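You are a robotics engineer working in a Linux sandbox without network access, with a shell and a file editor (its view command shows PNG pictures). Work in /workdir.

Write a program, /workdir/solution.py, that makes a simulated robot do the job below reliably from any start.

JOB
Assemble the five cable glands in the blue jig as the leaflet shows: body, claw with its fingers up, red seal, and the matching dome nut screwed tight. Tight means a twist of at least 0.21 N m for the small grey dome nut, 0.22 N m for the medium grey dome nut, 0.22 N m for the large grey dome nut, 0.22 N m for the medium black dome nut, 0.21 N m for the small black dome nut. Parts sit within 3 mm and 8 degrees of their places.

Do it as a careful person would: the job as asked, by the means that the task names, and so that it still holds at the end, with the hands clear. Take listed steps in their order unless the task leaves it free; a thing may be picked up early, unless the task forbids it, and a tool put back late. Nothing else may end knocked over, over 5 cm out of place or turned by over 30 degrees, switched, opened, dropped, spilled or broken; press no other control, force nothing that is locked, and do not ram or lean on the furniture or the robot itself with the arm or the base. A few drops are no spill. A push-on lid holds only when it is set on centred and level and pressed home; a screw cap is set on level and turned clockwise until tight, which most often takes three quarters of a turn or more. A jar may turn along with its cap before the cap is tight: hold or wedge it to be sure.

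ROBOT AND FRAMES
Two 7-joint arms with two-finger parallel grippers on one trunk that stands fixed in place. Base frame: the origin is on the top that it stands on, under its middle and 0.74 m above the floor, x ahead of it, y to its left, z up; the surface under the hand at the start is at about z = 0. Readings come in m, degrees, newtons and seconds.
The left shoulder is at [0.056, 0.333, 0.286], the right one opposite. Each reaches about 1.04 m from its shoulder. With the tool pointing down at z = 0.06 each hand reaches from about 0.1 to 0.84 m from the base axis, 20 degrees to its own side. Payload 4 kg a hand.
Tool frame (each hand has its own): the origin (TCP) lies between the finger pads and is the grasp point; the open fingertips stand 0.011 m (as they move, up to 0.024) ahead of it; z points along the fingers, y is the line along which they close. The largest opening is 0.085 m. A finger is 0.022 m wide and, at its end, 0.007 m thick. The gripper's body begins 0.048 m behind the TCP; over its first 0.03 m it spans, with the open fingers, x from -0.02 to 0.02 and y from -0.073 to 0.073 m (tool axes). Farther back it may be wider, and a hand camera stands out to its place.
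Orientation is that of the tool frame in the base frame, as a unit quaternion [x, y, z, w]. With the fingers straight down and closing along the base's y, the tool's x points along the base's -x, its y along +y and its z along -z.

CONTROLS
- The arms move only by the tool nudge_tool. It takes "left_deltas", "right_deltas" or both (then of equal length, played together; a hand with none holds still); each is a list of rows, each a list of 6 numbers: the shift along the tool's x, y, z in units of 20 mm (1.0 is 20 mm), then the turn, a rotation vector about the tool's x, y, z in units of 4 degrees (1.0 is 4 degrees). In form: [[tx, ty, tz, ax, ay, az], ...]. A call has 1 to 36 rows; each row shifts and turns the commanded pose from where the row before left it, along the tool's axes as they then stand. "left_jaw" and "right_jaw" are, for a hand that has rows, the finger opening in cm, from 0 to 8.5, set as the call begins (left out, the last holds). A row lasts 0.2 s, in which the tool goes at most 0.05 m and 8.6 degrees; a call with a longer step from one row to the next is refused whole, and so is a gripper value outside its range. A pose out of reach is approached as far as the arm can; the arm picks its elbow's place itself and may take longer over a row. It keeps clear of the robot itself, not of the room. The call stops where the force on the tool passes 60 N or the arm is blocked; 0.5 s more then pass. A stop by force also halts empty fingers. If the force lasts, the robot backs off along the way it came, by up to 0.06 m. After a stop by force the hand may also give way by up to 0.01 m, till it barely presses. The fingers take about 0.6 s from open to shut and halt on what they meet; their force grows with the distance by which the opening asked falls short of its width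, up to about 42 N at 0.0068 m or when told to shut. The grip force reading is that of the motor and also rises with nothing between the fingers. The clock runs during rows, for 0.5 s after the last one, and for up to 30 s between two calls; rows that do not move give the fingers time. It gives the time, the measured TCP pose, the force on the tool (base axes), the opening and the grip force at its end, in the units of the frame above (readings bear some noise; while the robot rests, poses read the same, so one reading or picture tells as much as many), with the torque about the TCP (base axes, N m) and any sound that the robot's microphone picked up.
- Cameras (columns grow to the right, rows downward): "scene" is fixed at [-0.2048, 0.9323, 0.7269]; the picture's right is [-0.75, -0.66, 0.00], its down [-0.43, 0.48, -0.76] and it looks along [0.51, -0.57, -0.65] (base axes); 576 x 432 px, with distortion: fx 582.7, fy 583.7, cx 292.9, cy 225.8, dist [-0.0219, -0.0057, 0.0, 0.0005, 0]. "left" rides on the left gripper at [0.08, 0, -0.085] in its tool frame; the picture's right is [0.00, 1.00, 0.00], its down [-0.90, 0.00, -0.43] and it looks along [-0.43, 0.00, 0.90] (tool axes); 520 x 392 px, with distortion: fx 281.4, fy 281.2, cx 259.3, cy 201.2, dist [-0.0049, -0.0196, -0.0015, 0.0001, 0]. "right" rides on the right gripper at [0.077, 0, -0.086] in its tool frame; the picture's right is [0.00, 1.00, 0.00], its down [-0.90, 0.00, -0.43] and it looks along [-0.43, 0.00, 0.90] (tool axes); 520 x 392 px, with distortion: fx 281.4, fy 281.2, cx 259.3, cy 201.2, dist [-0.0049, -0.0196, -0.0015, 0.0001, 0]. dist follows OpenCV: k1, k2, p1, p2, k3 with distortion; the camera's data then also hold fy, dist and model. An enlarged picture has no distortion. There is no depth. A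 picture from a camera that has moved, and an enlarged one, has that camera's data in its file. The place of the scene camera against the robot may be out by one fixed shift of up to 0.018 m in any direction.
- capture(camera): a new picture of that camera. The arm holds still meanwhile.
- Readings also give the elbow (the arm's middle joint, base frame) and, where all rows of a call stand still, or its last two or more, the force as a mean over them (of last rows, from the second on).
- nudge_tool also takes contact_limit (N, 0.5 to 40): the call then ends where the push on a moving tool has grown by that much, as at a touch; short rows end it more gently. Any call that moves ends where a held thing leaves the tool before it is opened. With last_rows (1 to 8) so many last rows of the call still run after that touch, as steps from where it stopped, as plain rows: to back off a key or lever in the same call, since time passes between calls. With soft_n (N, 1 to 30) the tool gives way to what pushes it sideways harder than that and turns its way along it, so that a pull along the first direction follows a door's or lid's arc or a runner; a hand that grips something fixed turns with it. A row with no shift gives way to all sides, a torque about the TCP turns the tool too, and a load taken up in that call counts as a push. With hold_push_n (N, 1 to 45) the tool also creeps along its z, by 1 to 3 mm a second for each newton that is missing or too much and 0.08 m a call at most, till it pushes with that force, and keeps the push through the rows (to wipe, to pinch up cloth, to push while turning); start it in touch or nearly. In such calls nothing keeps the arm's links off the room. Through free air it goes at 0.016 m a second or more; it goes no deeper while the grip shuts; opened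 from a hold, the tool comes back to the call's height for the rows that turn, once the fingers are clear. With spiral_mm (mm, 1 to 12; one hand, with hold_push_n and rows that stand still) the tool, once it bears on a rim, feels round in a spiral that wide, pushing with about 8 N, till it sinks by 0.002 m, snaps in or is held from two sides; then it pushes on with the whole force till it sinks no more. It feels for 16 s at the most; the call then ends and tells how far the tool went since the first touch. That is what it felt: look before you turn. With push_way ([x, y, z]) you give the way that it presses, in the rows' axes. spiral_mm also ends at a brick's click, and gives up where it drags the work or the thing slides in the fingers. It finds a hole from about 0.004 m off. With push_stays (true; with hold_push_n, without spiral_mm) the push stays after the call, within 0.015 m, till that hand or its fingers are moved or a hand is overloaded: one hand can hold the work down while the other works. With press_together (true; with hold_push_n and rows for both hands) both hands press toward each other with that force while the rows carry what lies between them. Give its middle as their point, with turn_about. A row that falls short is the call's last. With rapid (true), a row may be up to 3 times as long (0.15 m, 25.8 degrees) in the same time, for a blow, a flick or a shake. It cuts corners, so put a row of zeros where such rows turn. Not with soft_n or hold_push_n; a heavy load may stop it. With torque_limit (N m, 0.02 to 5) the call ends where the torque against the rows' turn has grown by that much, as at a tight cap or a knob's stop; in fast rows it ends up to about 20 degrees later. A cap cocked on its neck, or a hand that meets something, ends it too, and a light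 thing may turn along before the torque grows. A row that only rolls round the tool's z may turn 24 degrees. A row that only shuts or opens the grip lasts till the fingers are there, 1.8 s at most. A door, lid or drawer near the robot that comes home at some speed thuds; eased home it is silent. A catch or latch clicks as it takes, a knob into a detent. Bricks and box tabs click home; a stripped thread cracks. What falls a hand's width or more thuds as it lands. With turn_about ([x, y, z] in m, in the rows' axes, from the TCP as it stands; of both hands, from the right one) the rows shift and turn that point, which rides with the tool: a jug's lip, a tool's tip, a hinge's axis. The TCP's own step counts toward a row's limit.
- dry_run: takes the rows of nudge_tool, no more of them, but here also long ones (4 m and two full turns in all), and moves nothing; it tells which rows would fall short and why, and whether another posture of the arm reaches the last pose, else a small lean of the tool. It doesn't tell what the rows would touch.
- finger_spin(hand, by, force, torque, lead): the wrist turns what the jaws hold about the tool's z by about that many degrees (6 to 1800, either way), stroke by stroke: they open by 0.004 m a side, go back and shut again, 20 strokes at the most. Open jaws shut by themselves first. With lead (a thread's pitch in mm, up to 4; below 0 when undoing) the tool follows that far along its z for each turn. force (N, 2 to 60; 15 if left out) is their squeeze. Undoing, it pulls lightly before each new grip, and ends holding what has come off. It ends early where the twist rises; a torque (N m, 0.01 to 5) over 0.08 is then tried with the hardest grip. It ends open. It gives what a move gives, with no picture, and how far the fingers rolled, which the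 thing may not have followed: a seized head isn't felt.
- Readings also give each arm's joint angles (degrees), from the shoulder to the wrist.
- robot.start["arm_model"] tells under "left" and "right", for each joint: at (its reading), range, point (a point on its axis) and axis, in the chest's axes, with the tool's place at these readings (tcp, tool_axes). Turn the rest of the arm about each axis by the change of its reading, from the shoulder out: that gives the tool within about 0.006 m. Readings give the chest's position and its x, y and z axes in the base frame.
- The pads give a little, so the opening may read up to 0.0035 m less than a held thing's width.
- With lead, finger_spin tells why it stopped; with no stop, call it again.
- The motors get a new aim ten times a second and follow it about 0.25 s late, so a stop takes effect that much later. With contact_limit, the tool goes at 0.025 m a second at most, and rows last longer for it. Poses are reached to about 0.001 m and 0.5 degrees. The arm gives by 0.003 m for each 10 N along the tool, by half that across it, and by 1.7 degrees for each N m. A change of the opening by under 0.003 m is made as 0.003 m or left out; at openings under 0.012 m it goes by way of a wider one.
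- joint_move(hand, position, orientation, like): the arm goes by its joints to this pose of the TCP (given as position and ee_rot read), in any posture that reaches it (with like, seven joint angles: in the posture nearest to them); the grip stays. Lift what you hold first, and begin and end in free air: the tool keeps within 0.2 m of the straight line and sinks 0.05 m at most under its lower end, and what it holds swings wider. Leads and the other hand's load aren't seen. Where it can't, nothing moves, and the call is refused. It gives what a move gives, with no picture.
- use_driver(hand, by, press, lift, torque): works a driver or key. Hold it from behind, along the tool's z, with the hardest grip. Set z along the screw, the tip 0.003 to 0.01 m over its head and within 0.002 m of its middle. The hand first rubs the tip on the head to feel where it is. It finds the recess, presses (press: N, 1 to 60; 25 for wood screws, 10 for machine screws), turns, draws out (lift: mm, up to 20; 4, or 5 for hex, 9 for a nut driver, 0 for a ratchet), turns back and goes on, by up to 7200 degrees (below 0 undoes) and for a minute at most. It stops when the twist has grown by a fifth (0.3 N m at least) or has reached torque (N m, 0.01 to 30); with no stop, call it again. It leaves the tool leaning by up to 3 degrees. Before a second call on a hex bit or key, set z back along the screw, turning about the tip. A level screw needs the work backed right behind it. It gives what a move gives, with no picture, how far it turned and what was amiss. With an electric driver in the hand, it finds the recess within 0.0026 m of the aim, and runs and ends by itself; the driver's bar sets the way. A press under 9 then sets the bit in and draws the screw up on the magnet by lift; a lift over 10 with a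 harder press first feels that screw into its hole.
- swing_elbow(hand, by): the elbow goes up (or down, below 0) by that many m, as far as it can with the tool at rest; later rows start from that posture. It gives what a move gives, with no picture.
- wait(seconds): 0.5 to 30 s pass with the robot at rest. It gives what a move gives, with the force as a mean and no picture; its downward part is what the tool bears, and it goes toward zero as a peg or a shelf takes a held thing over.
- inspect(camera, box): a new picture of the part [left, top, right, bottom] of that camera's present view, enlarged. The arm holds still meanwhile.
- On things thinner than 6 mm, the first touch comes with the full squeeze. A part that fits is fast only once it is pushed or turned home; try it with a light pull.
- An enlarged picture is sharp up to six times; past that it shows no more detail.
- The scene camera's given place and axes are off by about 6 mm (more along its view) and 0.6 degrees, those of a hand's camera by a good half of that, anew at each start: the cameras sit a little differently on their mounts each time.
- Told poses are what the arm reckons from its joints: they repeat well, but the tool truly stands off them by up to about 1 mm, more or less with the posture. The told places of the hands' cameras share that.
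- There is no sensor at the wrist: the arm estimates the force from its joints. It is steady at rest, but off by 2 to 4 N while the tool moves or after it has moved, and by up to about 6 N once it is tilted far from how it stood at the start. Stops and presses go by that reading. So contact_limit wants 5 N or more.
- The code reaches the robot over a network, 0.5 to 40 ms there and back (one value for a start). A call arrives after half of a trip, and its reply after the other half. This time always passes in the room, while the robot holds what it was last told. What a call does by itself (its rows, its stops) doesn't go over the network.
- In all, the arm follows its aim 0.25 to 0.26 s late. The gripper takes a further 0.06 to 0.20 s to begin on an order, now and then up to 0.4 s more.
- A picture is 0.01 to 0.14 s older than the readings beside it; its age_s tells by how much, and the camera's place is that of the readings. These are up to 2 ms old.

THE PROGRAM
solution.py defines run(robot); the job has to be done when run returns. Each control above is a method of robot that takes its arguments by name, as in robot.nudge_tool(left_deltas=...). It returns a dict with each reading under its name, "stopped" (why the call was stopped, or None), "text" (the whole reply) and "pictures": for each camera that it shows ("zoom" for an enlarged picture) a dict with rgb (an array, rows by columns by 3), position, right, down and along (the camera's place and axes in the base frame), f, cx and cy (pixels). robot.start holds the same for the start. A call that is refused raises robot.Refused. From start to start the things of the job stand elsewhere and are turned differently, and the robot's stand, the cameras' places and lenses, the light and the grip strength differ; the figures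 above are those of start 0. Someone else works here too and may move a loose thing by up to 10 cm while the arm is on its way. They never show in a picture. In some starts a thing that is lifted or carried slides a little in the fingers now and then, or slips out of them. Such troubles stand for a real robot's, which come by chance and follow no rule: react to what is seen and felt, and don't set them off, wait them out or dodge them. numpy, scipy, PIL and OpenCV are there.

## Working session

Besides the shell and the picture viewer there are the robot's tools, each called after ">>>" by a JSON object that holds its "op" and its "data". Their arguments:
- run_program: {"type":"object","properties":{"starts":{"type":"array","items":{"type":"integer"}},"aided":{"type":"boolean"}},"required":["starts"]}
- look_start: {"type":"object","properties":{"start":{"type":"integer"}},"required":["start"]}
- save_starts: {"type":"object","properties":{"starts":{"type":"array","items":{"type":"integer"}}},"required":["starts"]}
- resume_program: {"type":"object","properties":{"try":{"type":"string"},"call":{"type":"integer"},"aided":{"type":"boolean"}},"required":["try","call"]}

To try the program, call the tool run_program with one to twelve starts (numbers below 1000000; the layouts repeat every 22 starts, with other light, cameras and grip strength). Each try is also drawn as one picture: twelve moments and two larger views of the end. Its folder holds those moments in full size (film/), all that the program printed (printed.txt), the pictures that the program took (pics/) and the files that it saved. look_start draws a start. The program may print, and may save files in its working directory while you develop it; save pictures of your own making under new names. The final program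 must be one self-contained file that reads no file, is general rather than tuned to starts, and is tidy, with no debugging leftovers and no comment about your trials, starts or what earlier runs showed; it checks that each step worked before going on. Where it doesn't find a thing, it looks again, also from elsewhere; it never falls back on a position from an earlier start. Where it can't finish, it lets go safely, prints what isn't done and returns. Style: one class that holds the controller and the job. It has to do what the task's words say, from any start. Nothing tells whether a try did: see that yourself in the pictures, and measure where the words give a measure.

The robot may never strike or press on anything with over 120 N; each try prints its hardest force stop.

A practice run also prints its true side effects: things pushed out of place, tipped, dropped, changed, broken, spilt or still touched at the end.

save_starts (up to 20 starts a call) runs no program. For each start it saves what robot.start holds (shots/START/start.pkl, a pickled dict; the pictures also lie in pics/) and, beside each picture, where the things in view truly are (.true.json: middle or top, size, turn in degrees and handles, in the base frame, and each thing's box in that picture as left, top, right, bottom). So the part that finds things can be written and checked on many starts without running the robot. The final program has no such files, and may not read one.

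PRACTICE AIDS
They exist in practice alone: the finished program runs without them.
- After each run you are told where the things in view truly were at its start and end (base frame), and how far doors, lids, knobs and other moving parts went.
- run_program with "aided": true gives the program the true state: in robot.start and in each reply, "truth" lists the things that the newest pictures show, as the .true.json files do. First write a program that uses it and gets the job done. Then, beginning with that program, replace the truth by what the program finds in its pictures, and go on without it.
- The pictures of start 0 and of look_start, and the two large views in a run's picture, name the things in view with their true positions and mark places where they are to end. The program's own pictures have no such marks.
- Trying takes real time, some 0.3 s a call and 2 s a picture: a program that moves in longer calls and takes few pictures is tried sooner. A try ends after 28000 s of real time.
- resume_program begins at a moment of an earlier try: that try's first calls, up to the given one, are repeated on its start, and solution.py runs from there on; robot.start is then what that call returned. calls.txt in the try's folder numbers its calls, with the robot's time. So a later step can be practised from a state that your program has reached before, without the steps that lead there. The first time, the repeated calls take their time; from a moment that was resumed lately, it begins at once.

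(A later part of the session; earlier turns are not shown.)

```bash
cd /workdir && cat src/a_head.py src/d_arm.py src/e_job.py
```

```text
"""Assemble five cable glands in their jig with the left arm and its hand camera."""
from functools import lru_cache, partial
from itertools import product
from types import SimpleNamespace

import cv2
import numpy as np
from scipy.fft import fft2, ifft2
from scipy.optimize import least_squares
from scipy.spatial import cKDTree
from scipy.spatial.transform import Rotation

UP = np.array([0.0, 0.0, 1.0])

# Part dimensions in m, for the small, medium and large size.
SIZES = ("small", "medium", "large")
ACROSS_FLATS = (0.033, 0.042, 0.052)
NECK = (0.013, 0.0175, 0.02225)
STUB = (0.0125, 0.016, 0.020)
BORE = (0.0105, 0.015, 0.01975)
RING = (0.010, 0.0145, 0.0195)
HOLE = (0.0051, 0.0078, 0.0109)
RECESS = (0.0039, 0.0067, 0.0097)
CLAW_FINGERS = (11, 17, 23)
COLLAR, SLIT = 0.0068, 0.0012
DOME = 0.005
RIM = 0.022
HEIGHT = {"body": 0.030, "claw": 0.018, "seal": 0.016, "nut": 0.025}
KINDS = ("body", "claw", "seal", "nut")
HEXAGONAL = ("body", "nut")

# The round in which a gland with so many parts is served. Open glands are sealed from large to small.
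ROUND = (0, 1, 1, 2, 0)

# Height of each part's foot in the jig (the nut's as it is set on), and the height at which it meets what takes it.
SEAT = {"body": 0.006, "claw": 0.026, "seal": 0.032, "nut": 0.033}
MOUTH = {"body": 0.0128, "claw": 0.035, "seal": 0.042, "nut": 0.0375}

# How a part is gripped: height of the fingertips over its foot, squeeze, and height over its seat where it is let go.
TIP = {"body": 0.0185, "claw": 0.008, "seal": 0.0098, "nut": 0.004}
SQUEEZE = {"body": 0.006, "claw": 0.0045, "seal": 0.006, "nut": 0.008}
DROP = {"body": 0.002, "claw": 0.0035, "seal": 0.0035, "nut": 0.001}

# How far along the tool's x a part seems to be off its place, seen aslant between the fingers.
SEEMING = {"body": -0.0003, "claw": -0.0008, "seal": -0.0005, "nut": -0.0003}

# The nut's thread: pitch in m, turn from set on to tight in degrees, and the twist in N m at which turning ends.
PITCH, TRAVEL, TWIST = 0.0015, 1450, 0.45
SINK = PITCH * TRAVEL / 360

# The jig's pockets from the grey end on: size, whether the gland is black, offset along the row.
POCKETS = ((0, False, 0.153), (1, False, 0.0785), (2, False, 0.0), (1, True, -0.0785), (0, True, -0.153))

# The left arm.
SHOULDER = np.array([0.06, 0.33, 0.2857])
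UPPER_ARM, FOREARM, HAND = 0.4208, 0.3143, 0.3095
OPEN = 0.085
HOVER = 0.045
RISES = (0, 0.03, 0.06, 0.1, 0.15, 0.22)
STEEP = 57
TOUCH = 8
FIRM = 8
CLEAR_OF_FINGERS = 0.12
LOOKOUT = 0.19
TRIES = 24
TIME_LIMIT = 3600

# The boards that carry the leaflets.
BOARD_SLOPE, BOARD_DEPTH, BOARD_HEIGHT = np.radians(60), 0.2, 0.27


# ---------------------------------------------------------------- the arm

def facing(yaw, lean=0.0):
    """Tool orientation: fingers down, camera side toward yaw, fingers leaning toward that side by lean."""
    return yawed(yaw) @ np.diag([1.0, -1.0, -1.0]) @ spin([0, np.radians(lean), 0])


def bearing_of(point):
    return np.degrees(np.arctan2(point[..., 1] - SHOULDER[1], point[..., 0] - SHOULDER[0]))


def fingertip(opening):
    """How far the fingertips stand ahead of the TCP at an opening."""
    return np.sqrt(0.0575 ** 2 - (0.037 - (OPEN - opening) / 2) ** 2) - 0.033


def joints_for(positions, turns):
    """Elbow-up joint angles for tool poses, and a cost that grows toward the arm's limits (infinite beyond)."""
    wrist = positions - HAND * turns[:, :, 2] - SHOULDER
    span, out = np.linalg.norm(wrist, axis=1), np.hypot(wrist[:, 0], wrist[:, 1])
    bend = np.pi - np.arccos(np.clip((UPPER_ARM ** 2 + FOREARM ** 2 - span ** 2) / (2 * UPPER_ARM * FOREARM), -1, 1))
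    pitch = np.arctan2(out, wrist[:, 2]) - np.arctan2(FOREARM * np.sin(bend), UPPER_ARM + FOREARM * np.cos(bend))
    heading = np.arctan2(wrist[:, 1], wrist[:, 0])
    local = Rotation.from_euler("ZY", np.c_[heading, pitch + bend]).as_matrix().transpose(0, 2, 1) @ turns
    joints = np.degrees(np.c_[-heading, pitch, 0 * pitch, bend, np.arctan2(local[:, 1, 2], local[:, 0, 2]),
                              np.arccos(np.clip(local[:, 2, 2], -1, 1)), np.arctan2(-local[:, 2, 1], local[:, 2, 0])])
    spare = np.c_[160 - abs(joints[:, 0]), joints[:, 1] + 30, (143.8 - joints[:, 3]) * 5, joints[:, 3] - 20,
                  115 - abs(joints[:, 4]), (joints[:, 5] - 6) * 2, 112 - joints[:, 5], 166 - abs(joints[:, 6])]
    cost = (np.maximum(1 - spare / 20, 0) ** 2).sum(1)
    return joints, np.where((spare.min(1) > 0) & (out > 0.08), cost, np.inf)


def pose_for(joints):
    shoulder = Rotation.from_euler("ZYZ", joints[:, :3] * [-1, 1, 1], degrees=True)
    elbow = shoulder * Rotation.from_euler("Y", joints[:, 3:4], degrees=True)
    tool = elbow * Rotation.from_euler("ZYZ", joints[:, 4:] - [0, 0, 180], degrees=True)
    return SHOULDER + UPPER_ARM * shoulder.apply(UP) + FOREARM * elbow.apply(UP) + HAND * tool.apply(UP), tool.as_matrix()


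def hand_hull(opening):
    """Spheres (x, y, z, radius) in the tool frame that outline the fingers, the palm, the camera and the wrist."""
    tip, half = fingertip(opening), opening / 2
    hull = [(x, side * (half + out), tip - back, 0) for side in (1, -1) for x in np.linspace(-0.011, 0.011, 5)
            for back, out in ((0, 0), (0, 0.0075), (0.011, 0), (0.011, 0.008), (0.016, 0.0135), (0.026, 0.0195))]
    hull += [(x, side * y, z, 0.008) for side in (1, -1) for x in (-0.01, 0.01)
             for y, z in ((half + 0.018, tip - 0.039), (half + 0.025, tip - 0.051), (0.06, -0.06), (0.066, -0.078))]
    hull += [(0, y, -0.068, 0.021) for y in (-0.03, 0, 0.03)]
    hull += [(0, 0, z, 0.046) for z in (-0.11, -0.15, -0.25, -0.31)]
    hull += [(0.082, 0, -0.1, 0.03), (0.05, 0, -0.11, 0.03), (0, 0, -0.195, 0.075)]
    return np.array(hull)


def box_gap(points, low, high):
    """Distance from points to a box, negative inside."""
    beyond = np.maximum(low - points, points - high)
    return np.linalg.norm(np.maximum(beyond, 0), axis=-1) + np.minimum(beyond.max(-1), 0)


def column_gap(points, centre, radius, top):
    beyond = np.stack([np.linalg.norm(points[..., :2] - centre[:2], axis=-1) - radius, points[..., 2] - top], -1)
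    return np.linalg.norm(np.maximum(beyond, 0), axis=-1) + np.minimum(beyond.max(-1), 0)


def robot_gap(points):
    """Distance from points to the arm's own base and to the post between the arms."""
    pole = np.stack([points[..., 0] + 0.35 * np.maximum(points[..., 2] - 0.1, 0), points[..., 1]], -1)
    return np.minimum.reduce([
        column_gap(points, SHOULDER, 0.047, 0.33), np.linalg.norm(points - SHOULDER, axis=-1) - 0.075,
        box_gap(points, SHOULDER - [0.048, 0.035, 1], SHOULDER + [0, 0.035, -0.13]),
        column_gap(points, np.zeros(2), 0.053, 0.1), np.linalg.norm(pole, axis=-1) - 0.025,
        box_gap(points, np.array([-0.125, -0.029, 0.086]), np.array([0.073, 0.029, 0.109]))])


def between(start, end, step=0.03, degrees=7.0):
    """Poses from start (not included) to end on a straight line, in rows that the arm accepts."""
    twist = Rotation.from_matrix(start[1].T @ end[1]).as_rotvec()
    count = int(max(np.linalg.norm(end[0] - start[0]) / step, np.degrees(np.linalg.norm(twist)) / degrees) + 0.999)
    return [(start[0] + (end[0] - start[0]) * share, start[1] @ spin(twist * share))
            for share in np.arange(1, count + 1) / max(count, 1)]


def arc(start, end, pace):
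    """Poses from start to end round the arm's base; with a pace over 1 the reach changes later than the heading."""
    ends, tilts = [], []
    for position, turn in (start, end):
        wrist = position - HAND * turn[:, 2]
        heading, yaw = bearing_of(wrist), yaw_of(turn)
        ends.append([heading, wrap(yaw - heading), np.linalg.norm((wrist - SHOULDER)[:2]), position[2]])
        tilts.append(yawed(-yaw) @ turn)
    ends, twist = np.array(ends), Rotation.from_matrix(tilts[0].T @ tilts[1]).as_rotvec()

    def pose_at(share):
        eased = share ** pace if pace >= 1 else 1 - (1 - share) ** (1 / pace)
        heading, yaw, reach, height = ends[0] + (ends[1] - ends[0]) * [share, share, eased, share]
        turn = yawed(heading + yaw) @ tilts[0] @ spin(twist * share)
        return (SHOULDER + yawed(heading)[:, 0] * reach + HAND * turn[:, 2]) * [1, 1, 0] + height * UP, turn

    shares = np.linspace(0, 1, 41)
    fine = [pose_at(share) for share in shares]
    rows = np.cumsum([0] + [max(np.linalg.norm(b[0] - a[0]) / 0.03, np.linalg.norm(b[1] - a[1]) / 0.17, 1e-6)
                            for a, b in zip(fine, fine[1:])])
    return [pose_at(share) for share in np.interp(np.linspace(0, rows[-1], int(rows[-1]) + 2)[1:], rows, shares)]


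def yaw_of(turn):
    return np.degrees(np.arctan2(turn[0, 1], -turn[1, 1]))


def grip_width(part):
    return 2 * (NECK[part.size] if part.kind == "body" else girth(part))


def grasp_of(part, yaw, lean, higher=0.0):
    """An upright part's foot and rotation in the tool frame when it is gripped with the tool at yaw and lean."""
    turn, slope = facing(yaw, lean), abs(np.sin(np.radians(lean)))
    corner = max(0.0, 0.011 - 0.0025 / max(slope, 0.01))
    height = TIP[part.kind] + higher + (0.011 - corner) * slope
    touch = np.array([-np.sign(lean) * corner, 0, fingertip(grip_width(part))])
    return touch - turn.T @ UP * height, turn.T @ part.turn


def loose_grasp(part, yaw, lean, height, depth):
    """Grasp and gripped width for a part in any attitude, with the fingertips depth beyond a point of its axis."""
    axes = facing(yaw, lean).T @ part.turn
    points = (skin(part.kind, part.size) - height * UP) @ axes.T
    covered_width = 2 * np.abs(points[(abs(points[:, 0]) < 0.011) & (points[:, 2] < depth), 1]).max(initial=0)
    width = min(covered_width, 2 * girth(part))
    return ((fingertip(width) - depth) * UP - height * axes[:, 2], axes), width


def upright_lean(grasp):
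    """The lean of the tool at which a part, held in a grasp, is upright."""
    return np.degrees(np.arctan2(grasp[1][0, 2], -grasp[1][2, 2]))


def tool_pose(grasp, centre, turn):
    """The tool pose that puts a part, held in a grasp, at centre with rotation turn."""
    tool = turn @ grasp[1].T
    return centre - tool @ grasp[0], tool


def way_back(turn):
    """The step back along the tool's axis that gains one unit of height."""
    return turn[..., 2] / turn[..., 2:, 2]


def stacked(poses):
    return tuple(np.array(column) for column in zip(*poses))


# ---------------------------------------------------------------- the job

class GlandAssembler:
    def __init__(self, robot):
        self.robot = robot
        self.state = robot.wait(seconds=0.5)
        self.aim = self.pose()
        self.opening = self.state["left_grip_width"]
        self.camera_error, self.mountings = np.zeros(6), []
        self.lens = robot.capture(camera="left")["pictures"]["left"]
        self.viewed(self.lens)
        self.jig = None
        self.pockets, self.parts, self.boards, self.clutter = [], [], [], []
        self.held, self.strays, self.looks, self.first_places, self.rescues = None, [], [], [], []

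    # ---- moving

    def pose(self):
        return np.array(self.state["left_position"]), Rotation.from_quat(self.state["left_ee_rot"]).as_matrix()

    def command(self, control, **arguments):
        """Calls a control and keeps its readings. Returns the reason if the call is refused, else None."""
        try:
            self.state = control(**arguments)
        except self.robot.Refused as refusal:
            self.note("  REFUSED", str(refusal), arguments)
            return str(refusal) or "refused"
        self.note("  STOP", self.state["stopped"], self.state["left_contact_force"], self.pose()[0]) if self.state["stopped"] and "torque" not in self.state["stopped"] and "as much as" not in self.state["stopped"] else None
        return None

    def follow(self, poses, opening=None, **options):
        """Takes the tool through the poses. Returns why it stopped short, or None."""
        poses = poses or [self.aim]
        if opening is not None:
            self.opening = opening
            options["left_jaw"] = float(np.clip(opening, 0, OPEN)) * 100
        for first in range(0, len(poses), 36):
            path = [self.aim] + poses[first:first + 36]
            rows = [np.r_[a[1].T @ (b[0] - a[0]) / 0.02, Rotation.from_matrix(a[1].T @ b[1]).as_rotvec(degrees=True) / 4]
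                    for a, b in zip(path, path[1:])]
            refusal = self.command(self.robot.nudge_tool, left_deltas=np.round(rows, 6).tolist(), **options)
            if refusal:
                return refusal
            trouble = self.state["stopped"] or next((key for key in self.state if "out of reach" in key), None)
            if trouble:
                self.aim = self.reached(path)
                return trouble
            self.aim = path[-1]
        return None

    def reached(self, path):
        """The commanded pose after a stop: the point of the path nearest to the tool, else the tool's own pose."""
        position, turn = self.pose()
        fine = path[:1] + [pose for a, b in zip(path, path[1:]) for pose in between(a, b, 0.0003, 0.5)]
        miss = [np.linalg.norm(p - position) + 0.05 * np.linalg.norm(r - turn) for p, r in fine]
        return fine[int(np.argmin(miss))] if min(miss) < 0.002 else (position, turn)

    def move(self, position, turn=None, step=0.03, **options):
        return self.follow(between(self.aim, (position, self.aim[1] if turn is None else turn), step), **options)

    def grip(self, opening):
        return self.follow([], opening)

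    def settle(self):
        """Takes the free hand back to its commanded place where it has drifted from there."""
        meant, actual = self.aim, self.pose()[0]
        if np.linalg.norm(actual - meant[0]) > 0.0007:
            self.note("  settle", (actual - meant[0]) * 1000)
            self.aim = actual, meant[1]
            self.move(*meant)

    def clearance(self, positions, turns, hull, skip=(), table=True):
        """The least distance between the hull, at each of the poses, and everything known to stand about."""
        points = positions[:, None] + np.einsum("nij,kj->nki", turns, hull[:, :3])
        gaps = np.minimum(self.fixture_gap(points), points[..., 2] + 0.004 if table else np.inf)
        things = without(self.things(), *self.pockets, *skip)
        columns = [(part.centre, girth(part) * (1.1 if part.kind in HEXAGONAL else 1), part.centre[2] + HEIGHT[part.kind])
                   for part in things]
        columns += [(pocket.centre, ACROSS_FLATS[pocket.size] * 0.55 + 0.005, RIM) for pocket in self.pockets]
        low, high = points.min((0, 1)) - 0.12, points.max((0, 1)) + 0.12
        for centre, radius, top in columns + self.clutter:
            if (centre[:2] > low[:2]).all() and (centre[:2] < high[:2]).all() and top > low[2]:
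                gaps = np.minimum(gaps, column_gap(points, centre, radius, top))
        return (gaps - hull[:, 3]).min(1)

    def hull(self):
        """The outline of the hand as it is, with the part that it holds."""
        hull = hand_hull(max(self.opening, self.state["left_grip_width"]))
        if self.held is None:
            return hull
        points = self.held.grasp[0] + skin(self.held.kind, self.held.size)[::4] @ self.held.grasp[1].T
        return np.vstack([hull, np.c_[points, np.zeros(len(points))]])

    def things(self):
        return self.parts + self.pockets + [part for pocket in self.pockets for part in pocket.stack]

    def fixture_gap(self, points):
        gaps = robot_gap(points)
        if self.jig:
            local = (points - self.jig.centre) @ self.jig.turn
            gaps = np.minimum(gaps, box_gap(local, np.array([-0.047, -0.205, -1]), np.array([0.037, 0.205, 0.005])))
            for low, high in self.boards:
                face = (low[0] - local[..., 0]) * np.sin(BOARD_SLOPE) + local[..., 2] * np.cos(BOARD_SLOPE)
                gaps = np.minimum(gaps, np.maximum(face, box_gap(local, low, high)))
        return gaps

    def sweeps_clear(self, start, end):
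        """Whether the hand keeps off everything while the joints turn from one posture to another."""
        gaps = self.clearance(*pose_for(np.linspace(start, end, 25)), self.hull())
        return gaps.min() > min(0.015, gaps[0] - 0.004, gaps[-1] - 0.004)

    def fly(self, position, turn):
        """Takes the hand through free air to a pose, higher up where need be. Returns why it stopped short, or None."""
        lowest = min(self.aim[0][2], position[2])
        for rise in RISES:
            stops = np.array([self.aim[0], position])
            stops[:, 2] = np.maximum(stops[:, 2], lowest + rise)
            joints = joints_for(stops, np.array([self.aim[1], turn]))[0]
            if stops[0, 2] > self.aim[0][2]:
                if rise < RISES[-1] and not self.sweeps_clear(*joints):
                    continue
                self.move(stops[0], step=0.04)
            if self.sweeps_clear(self.state["left_joint angles"], joints[1]):
                break
        self.note("  fly", rise, self.state["left_joint angles"][2], self.sweeps_clear(self.state["left_joint angles"], joints[1])) if rise > 0.06 or abs(self.state["left_joint angles"][2]) > 40 else None
        refusal = self.command(self.robot.joint_move, hand="left", position=stops[1].tolist(), like=joints[1].tolist(),
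                               orientation=Rotation.from_matrix(turn).as_quat().tolist())
        if refusal:
            return refusal
        self.aim = self.pose() if self.state["stopped"] else (stops[1], turn)
        return self.state["stopped"] or (self.move(position, step=0.04) if stops[1, 2] > position[2] else None)

    # ---- looking

    @property
    def mount(self):
        """The hand camera in the tool frame, as the mean over all pictures so far."""
        placing = dict(zip(("position", "right", "down", "along"), np.mean(self.mountings, axis=0)))
        return make_camera({**self.lens, **placing}, self.camera_error)

    def picture(self, point=None, half_width=0.05):
        """A picture of the hand camera: the whole view, or enlarged around a point."""
        if point is None:
            return self.viewed(self.robot.capture(camera="left")["pictures"]["left"])
        position, turn = self.pose()
        local = turn.T @ (point - position)
        full = np.array(np.shape(self.lens["rgb"])[1::-1]) / 2
        depth = max((local - self.mount.eye) @ self.mount.axes[2], 0.05)
        half = full * np.clip(self.mount.focus[0] * half_width / depth / full[0], 1 / 6, 1)
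        middle = np.clip(project(self.mount, local), half, 2 * full - half)
        box = np.rint(np.r_[middle - half, middle + half]).astype(int).tolist()
        return self.viewed(self.robot.inspect(camera="left", box=box)["pictures"]["zoom"])

    def viewed(self, picture):
        """The view of a picture, with the tool's pose at its moment, which is finer than a reading."""
        position, turn = self.pose()
        self.mountings.append(np.array([picture["position"] - position, picture["right"], picture["down"], picture["along"]]) @ turn)
        view = make_view(picture, self.camera_error)
        turn = view.axes.T @ self.mount.axes
        view.tool = view.eye - turn @ self.mount.eye, turn
        self.off = (view.tool[0] - self.aim[0]) @ turn * 1000  # DEV
        return view

    def face(self, point, distance, yaw=None, slant=10.0):
        """Points the camera at a point from about above, with a free line of sight. Returns whether it could."""
        yaws, leans = np.array(list(product(np.arange(0, 360, 15), np.arange(-40, 31, 10)))).T
        turns = np.array([facing(a, b) for a, b in zip(yaws, leans)])
        sights = turns @ unit(self.mount.axes[2] - 0.25 * self.mount.axes[1])
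        for span in distance * np.array([1, 1.4, 1.9]):
            positions = point - span * sights - turns @ self.mount.eye
            joints, cost = joints_for(positions, turns)
            cost += (np.degrees(np.arccos(-sights[:, 2])) - slant) ** 2 / 200
            cost += np.abs(joints - self.state["left_joint angles"]).max(1) / 100
            cost += abs(joints[:, 6]) / 200 if yaw is None else abs(wrap(yaws - yaw)) / 15
            cost[self.clearance(positions, turns, hand_hull(OPEN)) < 0.025] = np.inf
            rays = point - sights[:, None] * np.linspace(0.04, span, 12)[:, None]
            cost += 100 * np.maximum(0.03 - self.fixture_gap(rays).min(1), 0)
            for i in np.argsort(cost)[:4]:
                if np.isfinite(cost[i]) and not self.fly(positions[i], turns[i]):
                    return True
        return False

    def park_right_arm(self):
        """Takes the right hand over to its own side. Returns whether it is there."""
        for height in (0.35, 0.42):
            self.command(self.robot.joint_move, hand="right", position=[0.37, -0.33, height], like=[0, 0, 0, 95, 0, 85, 90],
                         orientation=Rotation.from_matrix(facing(90)).as_quat().tolist())
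            if self.state["right_position"][1] < -0.25:
                return True
        return False

    def find_jig(self):
        """Looks for the jig from one place after another, and measures it. Returns whether that worked."""
        for x, y in ((0.28, 0.4), (0.28, 0.2), (0.28, 0.6), (0.42, 0.4), (0.15, 0.65), (0.3, 0.0)):
            if self.face(np.array([x, y, 0]), 0.5, yaw=0):
                self.jig = find_plate(self.picture())
                if self.jig:
                    self.pockets = [SimpleNamespace(kind="pocket", size=size, black=black, stack=[], tight=False,
                                                    in_doubt=False, tries=0, turn=self.jig.turn @ yawed(30),
                                                    centre=self.jig.centre + self.jig.turn[:, 1] * offset)
                                    for size, black, offset in POCKETS]
                    if self.calibrate():
                        return True
                    self.jig, self.pockets, self.camera_error = None, [], np.zeros(6)
        return False

    def sight_pockets(self, indices, reach):
        """The picture, the pocket's index and the pixel of its rim's middle, for each pocket that shows well."""
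        sightings = []
        for i in indices:
            pocket = self.pockets[i]
            view = self.picture(pocket.centre + RIM * UP, 0.06 + reach)
            ray = unit(view.eye - pocket.centre - RIM * UP)
            centre, turn, _ = fit([view], outline_of(pocket), pocket.centre, pocket.turn,
                                  [shift((1, 0, 0), reach), shift((0, 1, 0), reach), shift(ray, 0.008)])
            centre, turn, score = fit([view], outline_of(pocket), centre, turn, [
                shift((1, 0, 0), 0.001), shift((0, 1, 0), 0.001), shift(ray, 0.004), swing(UP, 2)])
            if score > 0.4:
                sightings.append((view.picture, i, project(view, centre + RIM * UP)))
        return sightings

    def calibrate(self):
        """Finds the pockets and how the camera sits on the hand, from views at several turns. Returns whether they agree."""
        sightings = self.sight_pockets((0, 2, 4), 0.015)
        if not sightings:
            return False
        miss = self.adjust(sightings)
        for middle, offset in ((1, -100), (1, 0), (3, 0), (3, 100), (2, 100)):
            point = self.pockets[middle].centre + RIM * UP
            if self.face(point, 0.2, yaw=bearing_of(point) + offset, slant=20):
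                sightings += self.sight_pockets((middle - 1, middle, middle + 1), 0.012)
                miss = self.adjust(sightings)
        self.note("calibrated", len(sightings), "%.2f" % (miss * 1000))
        return len(sightings) >= 9 and miss < 0.0008

    def adjust(self, sightings):
        """Fits the camera's error and the pockets' places to the sightings. Returns the median miss in m."""
        offsets = np.array([offset for _, _, offset in POCKETS])[:, None]

        def misses(x):
            centres = np.c_[x[6:16].reshape(5, 2), np.full(5, RIM)]
            row = centres[:, :2] - x[16:18] - offsets * [-np.sin(x[18]), np.cos(x[18])]
            seen = []
            for picture, i, pixel in sightings:
                camera = make_camera(picture, x[:6])
                span = np.linalg.norm(centres[i] - camera.eye)
                seen.append((project(camera, centres[i]) - pixel) / camera.focus * 0.2 / 0.0004 * min(span / 0.2, 1))
            return np.r_[np.concatenate(seen), x[:3] / 0.006, x[3:6] / 0.012, row.ravel() / 0.001]

        start = np.r_[self.camera_error, np.concatenate([pocket.centre[:2] for pocket in self.pockets]),
                      self.jig.centre[:2], np.radians(heading_of(self.jig.turn))]
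        x = least_squares(misses, least_squares(misses, start, x_scale=1e-3, loss="soft_l1").x, x_scale=1e-3, loss="cauchy").x
        self.camera_error = x[:6]
        self.jig.centre, self.jig.turn = np.r_[x[16:18], 0], spin(UP * x[18])
        for pocket, place in zip(self.pockets, x[6:16].reshape(5, 2)):
            pocket.centre, pocket.turn = np.r_[place, 0], self.jig.turn @ yawed(30)
        self.note("adjust", x[:3] * 1000, np.degrees(x[3:6]), x[16:18], np.degrees(x[18]))
        return np.median(np.abs(misses(x)[:-16])) * 0.0004
```

```bash
cd /workdir && sed -n 1,380p src_032/f_job.py
```

```text
    # ---- finding the loose parts

    def notice(self, view):
        """Enters the upright loose parts that a picture shows among the known parts, and returns them."""
        found = []
        for part in find_parts(view):
            top = part.centre + HEIGHT[part.kind] * UP
            sight = top + unit(view.eye - top) * np.linspace(0, 0.25, 26)[:, None]
            over_jig = (abs((sight[:4] - self.jig.centre) @ self.jig.turn) < [0.03, 0.2, 1]).all(1).any()
            if over_jig or self.fixture_gap(sight).min() < 0 or self.in_clutter(part):
                continue
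            rivals = [other for other in self.parts if overlap(part, other)]
            if all(part.evidence > other.evidence - 0.03 for other in rivals):
                self.parts = without(self.parts, *rivals) + [part]
                found.append(part)
        return found

    def in_clutter(self, part):
        return any(np.linalg.norm(part.centre[:2] - centre) < radius - 0.02 for centre, radius, _ in self.clutter)

    def lookouts(self, turn=0):
        """Points round the jig whose surroundings together cover the work place; turn varies them."""
        points = []
        for row, ys in zip((0.19, 0, -0.21), ((0.21, -0.02, -0.26), (-0.26, -0.02, 0.21), (0.21, -0.02, -0.26))):
            for y in ys:
                point = self.jig.centre + self.jig.turn @ (np.array([row, y, 0]) + 0.05 * np.sign(turn) * yawed(turn)[0])
                outward = (point - SHOULDER) * [1, 1, 0]
                points.append(point + unit(outward) * max(0.12 - np.linalg.norm(outward), 0))
        return points

    def survey(self, turn=0):
        """Looks over the whole work place for parts, boards and other things; turn varies the points of view."""
        views = []
        for point in self.lookouts(turn):
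            if self.face(point, 0.4, yaw=bearing_of(point) + wrap(turn, 180)):
                view = self.picture(point, LOOKOUT)
                self.notice(view)
                if not turn:
                    self.looks.append(SimpleNamespace(point=point, pose=self.aim, view=view))
                    self.dump("survey", view, self.jig, point=point)
                    views.append(self.picture())
        if views:
            self.boards, self.clutter = find_furniture(views, self.jig, self.parts)
            self.parts = [part for part in self.parts if not self.in_clutter(part)
                          and self.fixture_gap(part.centre[None] + HEIGHT[part.kind] * UP)[0] > 0]
            self.first_places = [part.centre for part in self.parts]
        self.note("survey", " ".join(f"{p.kind}{p.size}{'b' * p.black}({p.centre[0]:.3f},{p.centre[1]:.3f}):{p.score:.2f}" for p in sorted(self.parts, key=lambda p: (p.kind, p.size))))
        self.note("furniture", np.array(self.boards), [(c.round(3), round(r, 3)) for c, r, _ in self.clutter])

    def search_around(self, point):
        for turn in (-50, 50):
            if self.face(point * [1, 1, 0], 0.36, yaw=bearing_of(point) + turn):
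                self.notice(self.picture(point * [1, 1, 0], 0.18))

    def look_closely(self, part):
        """Puts what a close picture shows in the place of a known part. Returns the view and the parts in it."""
        near = self.face(part.centre + 0.01 * UP, 0.21, slant=5)
        self.parts = without(self.parts, part)
        view = self.picture(part.centre, 0.1) if near else None
        seen = self.notice(view) if near else []
        self.note("look", part.kind, part.size, part.centre[:2], " ".join(f"{p.kind}{p.size}{'b' * p.black}:{p.score:.2f}" for p in seen), near and "slant %.0f" % np.degrees(np.arccos(unit(view.eye - part.centre)[2])))
        return view, seen

    def surplus(self):
        """The known loose parts of which there are more than the pockets need, so that some may be misjudged."""
        known = [sort_of(part) for part in self.parts]
        needed = [sort for pocket in self.pockets for sort in needs_of(pocket)]
        return [part for part in self.parts if known.count(sort_of(part)) > needed.count(sort_of(part))]

    def locate(self, wanted):
        """An upright loose part like the wanted one, freshly seen from close by, or None."""
        def suits(part):
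            return sort_of(part) == sort_of(wanted)

        for turn in (None, 70, 200):
            if turn:
                self.survey(turn)
            for part in self.surplus():
                if not any(map(suits, self.parts)):
                    self.look_closely(part)
            for _ in range(6):
                likely = max(filter(suits, self.parts), key=lambda part: part.score, default=None)
                if likely is None:
                    break
                wanted.centre = likely.centre
                view, seen = self.look_closely(likely)
                part = next(filter(suits, seen), None)
                if part is None:
                    self.search_around(likely.centre)
                elif np.linalg.norm(part.centre - likely.centre) < 0.02 and self.refine(part, view, 0.002) > 0.45:
                    return part
        return None

    def screened(self, view, things):
        """The view, with a test of which points the fingers or the things hide in it."""
        position, turn = view.tool
        width = self.state["left_grip_width"]

        def hidden(points):
            local, eye = (points - position) @ turn, (view.eye - position) @ turn
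            rays = local[:, None] + (eye - local)[:, None] * np.linspace(0.01, 0.8, 40)[:, None]
            gone = ((abs(rays[..., 0]) < 0.012) & (abs(rays[..., 1]) > width / 2 + 0.0005)
                    & (rays[..., 2] < fingertip(width) + 0.001) & (rays[..., 2] > -0.1)).any(1)
            for thing in things:
                if len(points) and np.linalg.norm(points[0] - thing.centre) < 0.1:
                    gone |= covered(shape(thing.kind, thing.size), (points - thing.centre) @ thing.turn,
                                    (view.eye - thing.centre) @ thing.turn)
            return gone

        view.hidden = hidden
        return view

    def view_of(self, thing, others=()):
        """An enlarged picture of a thing that the others may partly hide."""
        view = self.picture(thing.centre + 0.015 * thing.turn[:, 2], 1.35 * (girth(thing) + 0.016))
        return self.screened(view, without(others, thing))

    def refine(self, thing, view, reach):
        """Corrects the place of an upright thing by a picture. Returns how well it shows."""
        self.dump("refine", view, thing, held=self.held and dict(vars(self.held)))
        centre, turn, score = fit([view], outline_of(thing), thing.centre, thing.turn, level_freedoms(thing, reach))
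        self.note("  refine", thing.kind, "%.2f" % score, (centre - thing.centre)[:2] * 1000, "off", self.off)
        if score > 0.45:
            thing.centre, thing.turn = centre, turn
        return score

    def familiar(self):
        """The known things, without loose ones that have turned up since the first survey: those may be mislaid parts."""
        return without(self.things(), *(part for part in self.parts if all(
            np.linalg.norm(part.centre - place) > 0.008 for place in self.first_places)))

    def unexplained_view(self, part, point, half_width, before=None):
        """An enlarged picture whose edges are dimmed or blanked where they can't be those of a mislaid part."""
        view = self.screened(self.picture(point, half_width), self.familiar())
        height, width = view.rgb.shape[:2]
        known = np.zeros((height, width), np.uint8)
        for thing in self.familiar():
            points = thing.centre + contour(thing.kind, thing.size, thing.turn.T @ (view.eye - thing.centre))[0] @ thing.turn.T
            radius = round(0.001 * view.focus[0] / np.linalg.norm(view.eye - thing.centre))
            for pixel in np.rint(project(view, points)).clip(-99, 999).astype(int).tolist():
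                cv2.circle(known, pixel, radius, 1, -1)
        table = on_plane(view, np.dstack(np.mgrid[:height, :width][::-1]).reshape(-1, 2), 0.015).reshape(height, width, 3)
        sights = table[::4, ::4, None] + unit(view.eye - table[::4, ::4, None]) * np.linspace(0, 0.25, 8)[:, None]
        blocked = cv2.resize((self.fixture_gap(sights).min(2) < -0.006).astype(np.uint8), (width, height))
        red, blue = hue_of(cv2.GaussianBlur(view.rgb, (0, 0), 1), table_colour(view, point))
        foreign = red < 0.35 if part.kind == "seal" else (red > 0.5) | (blue > 0.55)
        possible = 1 - (blocked | cv2.erode(foreign.astype(np.uint8), np.ones((7, 7))))
        if before:
            possible &= changes(view.rgb, sample(before.rgb, project(before, table)))
        view.unexplained = possible * (1 - known.astype(np.float32))
        view.edges = view.edges * (possible * (1 - known.astype(np.float32) / 2))[..., None]
        return view

    def ranked(self, part, views, seeds):
        """The poses fitted from the seeds, best first, without those at which a known part of its kind stands."""
        poses = [fit_freely(views, part, *seed) for seed in seeds]
        twins = [middle_of(thing) for thing in self.familiar() if thing.kind == part.kind]
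        return sorted((pose for pose in poses if all(np.linalg.norm(pose[0] + HEIGHT[part.kind] / 2 * pose[1][:, 2] - twin) > 0.012
                                                     for twin in twins)), key=lambda pose: -pose[2])

    def examine(self, part, look):
        """Repeats a look of the first survey and seeks a part among what has changed. Returns whether it is there."""
        if self.fly(*look.pose):
            return False
        wide = self.unexplained_view(part, look.point, LOOKOUT, look.view)
        seeds = [(*pose, wide.eye) for height in (0.014, 0.045)
                 for pose in distinct(likely_poses(wide, part, look.point + height * UP, 320, 0.00125), part, 8)]
        poses = self.ranked(part, [wide], seeds)
        self.note("examine", part.kind, part.size, look.point, [(p[0].round(3).tolist(), round(tilt_of(p[1])), round(p[2], 2)) for p in poses[:3]])
        self.dump("examine", wide, part, point=look.point)
        for _ in range(3):
            if not poses or poses[0][2] < 0.42:
                break
            here = [pose for pose in poses if np.linalg.norm((pose[0] - poses[0][0])[:2]) < 0.04]
            poses = without(poses, *here)
            if self.pin_down(part, here, [wide]):
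                return True
        return False

    def pin_down(self, part, poses, views=()):
        """Settles a part's pose by two close pictures, from poses that are guessed or seen. Returns whether it shows."""
        for slant, turn in ((8, 0), (30, 120)):
            point = poses[0][0] + HEIGHT[part.kind] / 2 * poses[0][1][:, 2]
            eye = views[-1].eye if views else point + UP
            point = eye + (point - eye) * (eye[2] - np.clip(point[2], 0.008, 0.06 if views else 0.03)) / (eye - point)[2]
            if not self.face(point, 0.2, yaw=yaw_of(self.aim[1]) + turn if turn else None, slant=slant):
                return False
            view = self.unexplained_view(part, point, 0.07)
            views = [*views, view]
            seeds = [(*pose[:2], eye) for pose in distinct(poses, part, 3)]
            seeds += [(*pose, view.eye) for height in (0.014, 0.04)
                      for pose in distinct(likely_poses(view, part, point * [1, 1, 0] + height * UP, 192, 0.0008), part, 8)]
            seeds += [(pocket.centre + SEAT[part.kind] * UP, pocket.turn, view.eye) for pocket in self.pockets
                      if takes(pocket, part) and np.linalg.norm((pocket.centre - point)[:2]) < 0.04]
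            poses = self.ranked(part, views, seeds)
            self.note("  close", [(p[0].round(3).tolist(), round(tilt_of(p[1])), round(p[2], 2)) for p in distinct(poses, part, 3)])
            self.dump("close", view, part, point=point, n=len(views), best=poses[:1])
            if not poses or poses[0][2] < 0.38:
                return False
        centre, turn, score = max(poses[0], fit_freely(views, part, *flipped(part, *poses[0][:2]), view.eye), key=lambda pose: pose[2])
        lowest = (centre + skin(part.kind, part.size) @ turn.T)[:, 2].min()
        self.note("  pinned", centre, "tilt %.0f" % tilt_of(turn), "%.2f" % score, "low %.1f" % (1000 * lowest))
        if score < 0.5 or lowest < -0.004:
            return False
        part.centre, part.turn, part.score, part.evidence = centre, turn, score, 0.0
        return True

    # ---- planning grasps

    def strain(self, poses, opening, skip=(), rises=(0, 0.02, HOVER), slanting=False):
        """How awkward each tool pose is, with the upright or slanting way down to it; infinite where it can't be had."""
        positions, turns = stacked(poses)
        ways = way_back(turns) if slanting else UP
        joints, cost = joints_for(positions, turns)
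        cost = np.maximum(cost, joints_for(positions + rises[-1] * ways, turns)[1])
        hull = hand_hull(opening)
        for rise in rises:
            free = np.isfinite(cost)
            if free.any():
                gap = self.clearance((positions + rise * ways)[free], turns[free], hull, skip)
                cost[free] += np.where(gap > 0.0015, np.maximum(1 - gap / 0.008, 0) ** 2 * 2, np.inf)
        return cost + abs(joints[:, 6]) / 300

    def plan_seat(self, part, grasp, pocket):
        """Cost and rotation of the best way to put a part, held in a grasp, in its place in a pocket."""
        turns = [pocket.turn @ yawed(angle) for angle in range(0, 360, 60 if part.kind == "body" else 15)]
        foot = pocket.centre + (SEAT[part.kind] + DROP[part.kind]) * UP
        cost = self.strain([tool_pose(grasp, foot, turn) for turn in turns], grip_width(part) + 0.01, [part] + pocket.stack)
        return cost.min(), turns[int(cost.argmin())]

    def plan_grasp(self, part, pocket=None):
        """The best way to take an upright part, and whether that also serves to fit it in the pocket; or None."""
        flat = heading_of(part.turn) + 90
        angles = np.arange(0, 360, 10)
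        on_corners = (angles % 60 > 0) & (part.kind == "nut")
        width, options = grip_width(part), []
        for lean in (0, 12, -12, 20, -20, -26, -30, 30, -33, -36, -40, 40, -46, -55, 55):
            if options and min(option.cost for option in options) < (lean / 20) ** 2:
                break
            grasps = [grasp_of(part, flat + angle, lean, 0.0105 * high) for angle, high in zip(angles, on_corners)]
            poses = [tool_pose(grasp, part.centre, part.turn) for grasp in grasps]
            for gap, penalty in ((0.014, 0), (0.01, 0.4), (0.006, 1.5)):
                cost = self.strain(poses, width + gap, [part], slanting=True) + penalty + (lean / 20) ** 2 + 4 * on_corners
                for i in np.argsort(cost)[:3]:
                    if np.isfinite(cost[i]):
                        onward = self.plan_seat(part, grasps[i], pocket)[0] if pocket and abs(lean) <= 20 else np.inf
                        options.append(SimpleNamespace(cost=cost[i] + min(onward, 8), grasp=grasps[i], width=width,
                                                       opening=width + gap, direct=onward < 8))
        best = min(options, key=lambda option: option.cost, default=None)
        self.note("  plan", best and ("%.2f" % best.cost, round(best.opening - width, 3), best.direct, round(upright_lean(best.grasp))))
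        return best

    def plan_rescue(self, part):
        """The best way to take a part in any attitude so that it can be turned toward upright, or None."""
        axis = part.turn[:, 2]
        yaws = np.degrees(np.arctan2(axis[1], axis[0])) + np.add.outer([0, 180], [0, 15, -15, 30, -30, 90]).ravel()
        if abs(axis[2]) > 0.85:
            yaws = heading_of(part.turn) + 90 + np.arange(0, 360, 60 if part.kind in HEXAGONAL else 20)
        options = []
        for height, depth in product((0.0135, 0.005, 0.024), (0.006, 0.003, 0.001)):
            for yaw, lean in product(yaws, range(-60, 61, 10) if height < HEIGHT[part.kind] - 0.002 else ()):
                grasp, width = loose_grasp(part, yaw, lean, height, depth)
                pose = tool_pose(grasp, part.centre, part.turn)
                remaining = max(upright_lean(grasp) - 65, -upright_lean(grasp) - 45, 0)
                tried = sum(np.linalg.norm(pose[0] - p) < 0.004 and np.linalg.norm(pose[1] - r) < 0.3 for p, r in self.rescues)
                cost = (remaining / 5 + (lean / 40) ** 2 + 15 * abs(grasp[1][1, 2])
                        + 400 * (0.006 - depth) + (height != 0.0135) + 3 * tried)
                if width > 0.008 and (pose[0] + hand_hull(width)[:, :3] @ pose[1].T)[:, 2].min() > 0.0015:
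                    options.append(SimpleNamespace(cost=cost, grasp=grasp, width=width, pose=pose))
        best = None
        for gap, penalty in ((0.014, 0), (0.007, 1.5)) if options else ():
            opening = 2 * girth(part) * (1.155 if part.kind in HEXAGONAL and abs(axis[2]) <= 0.85 else 1) + gap
            cost = self.strain([option.pose for option in options], opening, slanting=True)
            cost += [option.cost + penalty for option in options]
            for i in np.argsort(cost):
                if cost[i] >= (best.cost if best else np.inf):
                    break
                if self.clearance(*stacked([options[i].pose]), hand_hull(options[i].width), self.things())[0] > 0.0005:
                    best = SimpleNamespace(**{**vars(options[i]), "cost": cost[i], "opening": opening})
        self.note("  rescue", best and ("%.2f" % best.cost, round(best.width, 4), round(best.opening, 3), round(upright_lean(best.grasp)), best.grasp[0].round(3).tolist()))
        return best

    def plan_rest(self, part):
        """Tool pose that puts the held part on a free spot of the table, as near upright as it can be."""
        xs, ys = np.meshgrid(np.arange(-0.22, 0.2, 0.03), np.arange(-0.3, 0.25, 0.03))
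        spots = self.jig.centre + np.c_[xs.ravel(), ys.ravel(), 0 * xs.ravel()] @ self.jig.turn.T
        room = self.clearance(spots + 0.004 * UP, np.tile(np.eye(3), (len(spots), 1, 1)), np.zeros((1, 4)), table=False)
        reach = np.linalg.norm((spots - SHOULDER)[:, :2], axis=1)
        effort = 3 * np.linalg.norm(spots - self.aim[0], axis=1) + 60 * np.maximum(0.06 - room, 0) + 20 * np.maximum(0.28 - reach, 0)
        choice = [i for i in np.argsort(effort)[:40] if room[i] > girth(part) + 0.008]
        points = part.grasp[0] + skin(part.kind, part.size) @ part.grasp[1].T
        middle = part.grasp[0] + HEIGHT[part.kind] / 2 * part.grasp[1][:, 2]
        upright = upright_lean(part.grasp)
        for lean in sorted([np.clip(upright, -75, 75), *range(-75, 76, 5)], key=lambda lean: abs(wrap(lean - upright))) if choice else ():
            down = -facing(0, lean)[2]
            height = max((points @ down).max(), (hand_hull(part.width)[:, :3] @ down).max() + 0.002)
            turns = [facing(yaw, lean) for yaw in range(0, 360, 20)]
            poses = [(spots[i] - turn @ middle * [1, 1, 0] + height * UP, turn) for i in choice for turn in turns]
            cost = self.strain(poses, part.width + 0.01) + np.repeat(effort[choice], len(turns))
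            for i in np.argsort(cost)[:6]:
                if np.isfinite(cost[i]) and self.route(poses[i][0] + self.carry_height() * UP, poses[i][1]) is not None:
                    self.note("  set down", poses[i][0], "tilt", round(wrap(lean - upright)), "lean %.0f" % lean, "%.1f" % cost[i])
                    return poses[i]
        return None

    # ---- picking and placing

    def lower(self, position, slow):
        """Goes down to a position, the last stretch slowly and watching for a touch. Returns the height left."""
        if self.aim[0][2] > position[2] + slow + 0.002:
            if self.move(position + slow * UP):
                return self.aim[0][2] - position[2]
        self.move(position, step=0.004, contact_limit=TOUCH)
        self.note("  lower", "left %.1f" % ((self.pose()[0][2] - position[2]) * 1000), (self.pose()[0] - position)[:2] * 1000, self.state["left_contact_force"], self.state["stopped"])
        return self.pose()[0][2] - position[2] if self.state["stopped"] else 0.0

    def feel_in(self):
        """Feels round with the held part on a rim until it sinks in."""
        before = self.pose()[0]  # DEV
        self.follow([], hold_push_n=TOUCH, spiral_mm=3, push_way=(-self.aim[1][2]).tolist())
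        self.aim = self.pose()
        self.note("  feel", (self.aim[0] - before) * 1000, self.state["left_contact_force"], self.state["stopped"], self.state["text"][:300])

    def rise(self, height=HOVER):
        return self.move(self.aim[0] + height * UP, step=0.02)

    def pick(self, part, plan):
        """Grips a part if it is still where it was seen. Returns whether it is held."""
        position, turn = tool_pose(plan.grasp, part.centre, part.turn)
        hover = position + HOVER * way_back(turn)
        if self.fly(hover, turn):
            return False
        self.grip(plan.opening)
        if any(part is other for other in self.parts):
            view = self.view_of(part, self.things())
            centre, _, score = fit([view], outline_of(part), part.centre, part.turn, level_freedoms(part, 0.005))
            self.note("  hover", "%.2f" % score, (centre - part.centre) @ turn[:, :2] * 1000, "off", self.off)
            if score < 0.4 or np.linalg.norm(centre - part.centre) > 0.0022 + 0.003 * np.hypot(*turn[:2, 2]):
                self.mislay(part)
                return False
        held = self.lower(position, HOVER) < 0.002 and self.take_hold(part, plan.width)
        if not held:
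            self.grip(plan.opening)
        if self.move(hover, step=0.02) and held and self.track() is None or not held:
            self.mislay(part)
        return self.held is part

    def take_hold(self, part, width):
        """Shuts the fingers on a part and notes how it shows between them. Returns whether it is held."""
        for further in (0, 0.0035, 0.007, 0.0105):
            self.grip(width - SQUEEZE[part.kind] - further)
            if self.state["left_gripper_force"] > FIRM:
                break
        view = self.view_of(part, self.things())
        position, turn = view.tool
        askew = np.cross(part.turn[:, 2], turn[:, 1]) * -(part.turn[:, 2] @ turn[:, 1])
        middle = middle_of(part) - turn[:, 1] * ((middle_of(part) - position) @ turn[:, 1])
        part.turn = spin(askew) @ part.turn
        part.centre = middle - HEIGHT[part.kind] / 2 * part.turn[:, 2]
        freedoms = level_freedoms(part, 0.003, 6 if tilt_of(part.turn) < 5 else 30)
        centre, rotation, score = fit([view], outline_of(part), part.centre, part.turn, freedoms)
        self.note("  grip", "%.1f" % ((self.state["left_grip_width"] - width) * 1000), self.state["left_gripper_force"], "%.2f" % score, (centre - part.centre) @ turn[:, :2] * 1000)
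        self.dump("grip", view, part, fitted=(centre, rotation, score))
        loose = any(part is stray for stray in self.strays)
        as_expected = abs(self.state["left_grip_width"] - width) < (0.012 if loose else 0.003) and score > (0.15 if loose else 0.3)
        if not as_expected or self.state["left_gripper_force"] < FIRM:
            return False
        part.trace = traced(view, outline_of(part, 0.0005), centre, rotation)
        part.look = turn.T @ (centre - position), turn.T @ rotation
        likely = 0.4 * part.centre + 0.6 * (centre - SEEMING[part.kind] * turn[:, 0])
        part.grasp = part.look[0] + turn.T @ (likely - centre) * [1, 0, 1], part.look[1]
        part.width, part.slid = max(width, self.state["left_grip_width"]), 0.0
        self.parts, self.held = without(self.parts, part), part
        return True

    def track(self, others=()):
        """Looks how far the held part has slid in the fingers and allows for that. Returns None where it is gone."""
        part = self.held
        position, turn = self.pose()
        part.centre, part.turn = position + turn @ part.look[0], turn @ part.look[1]
```

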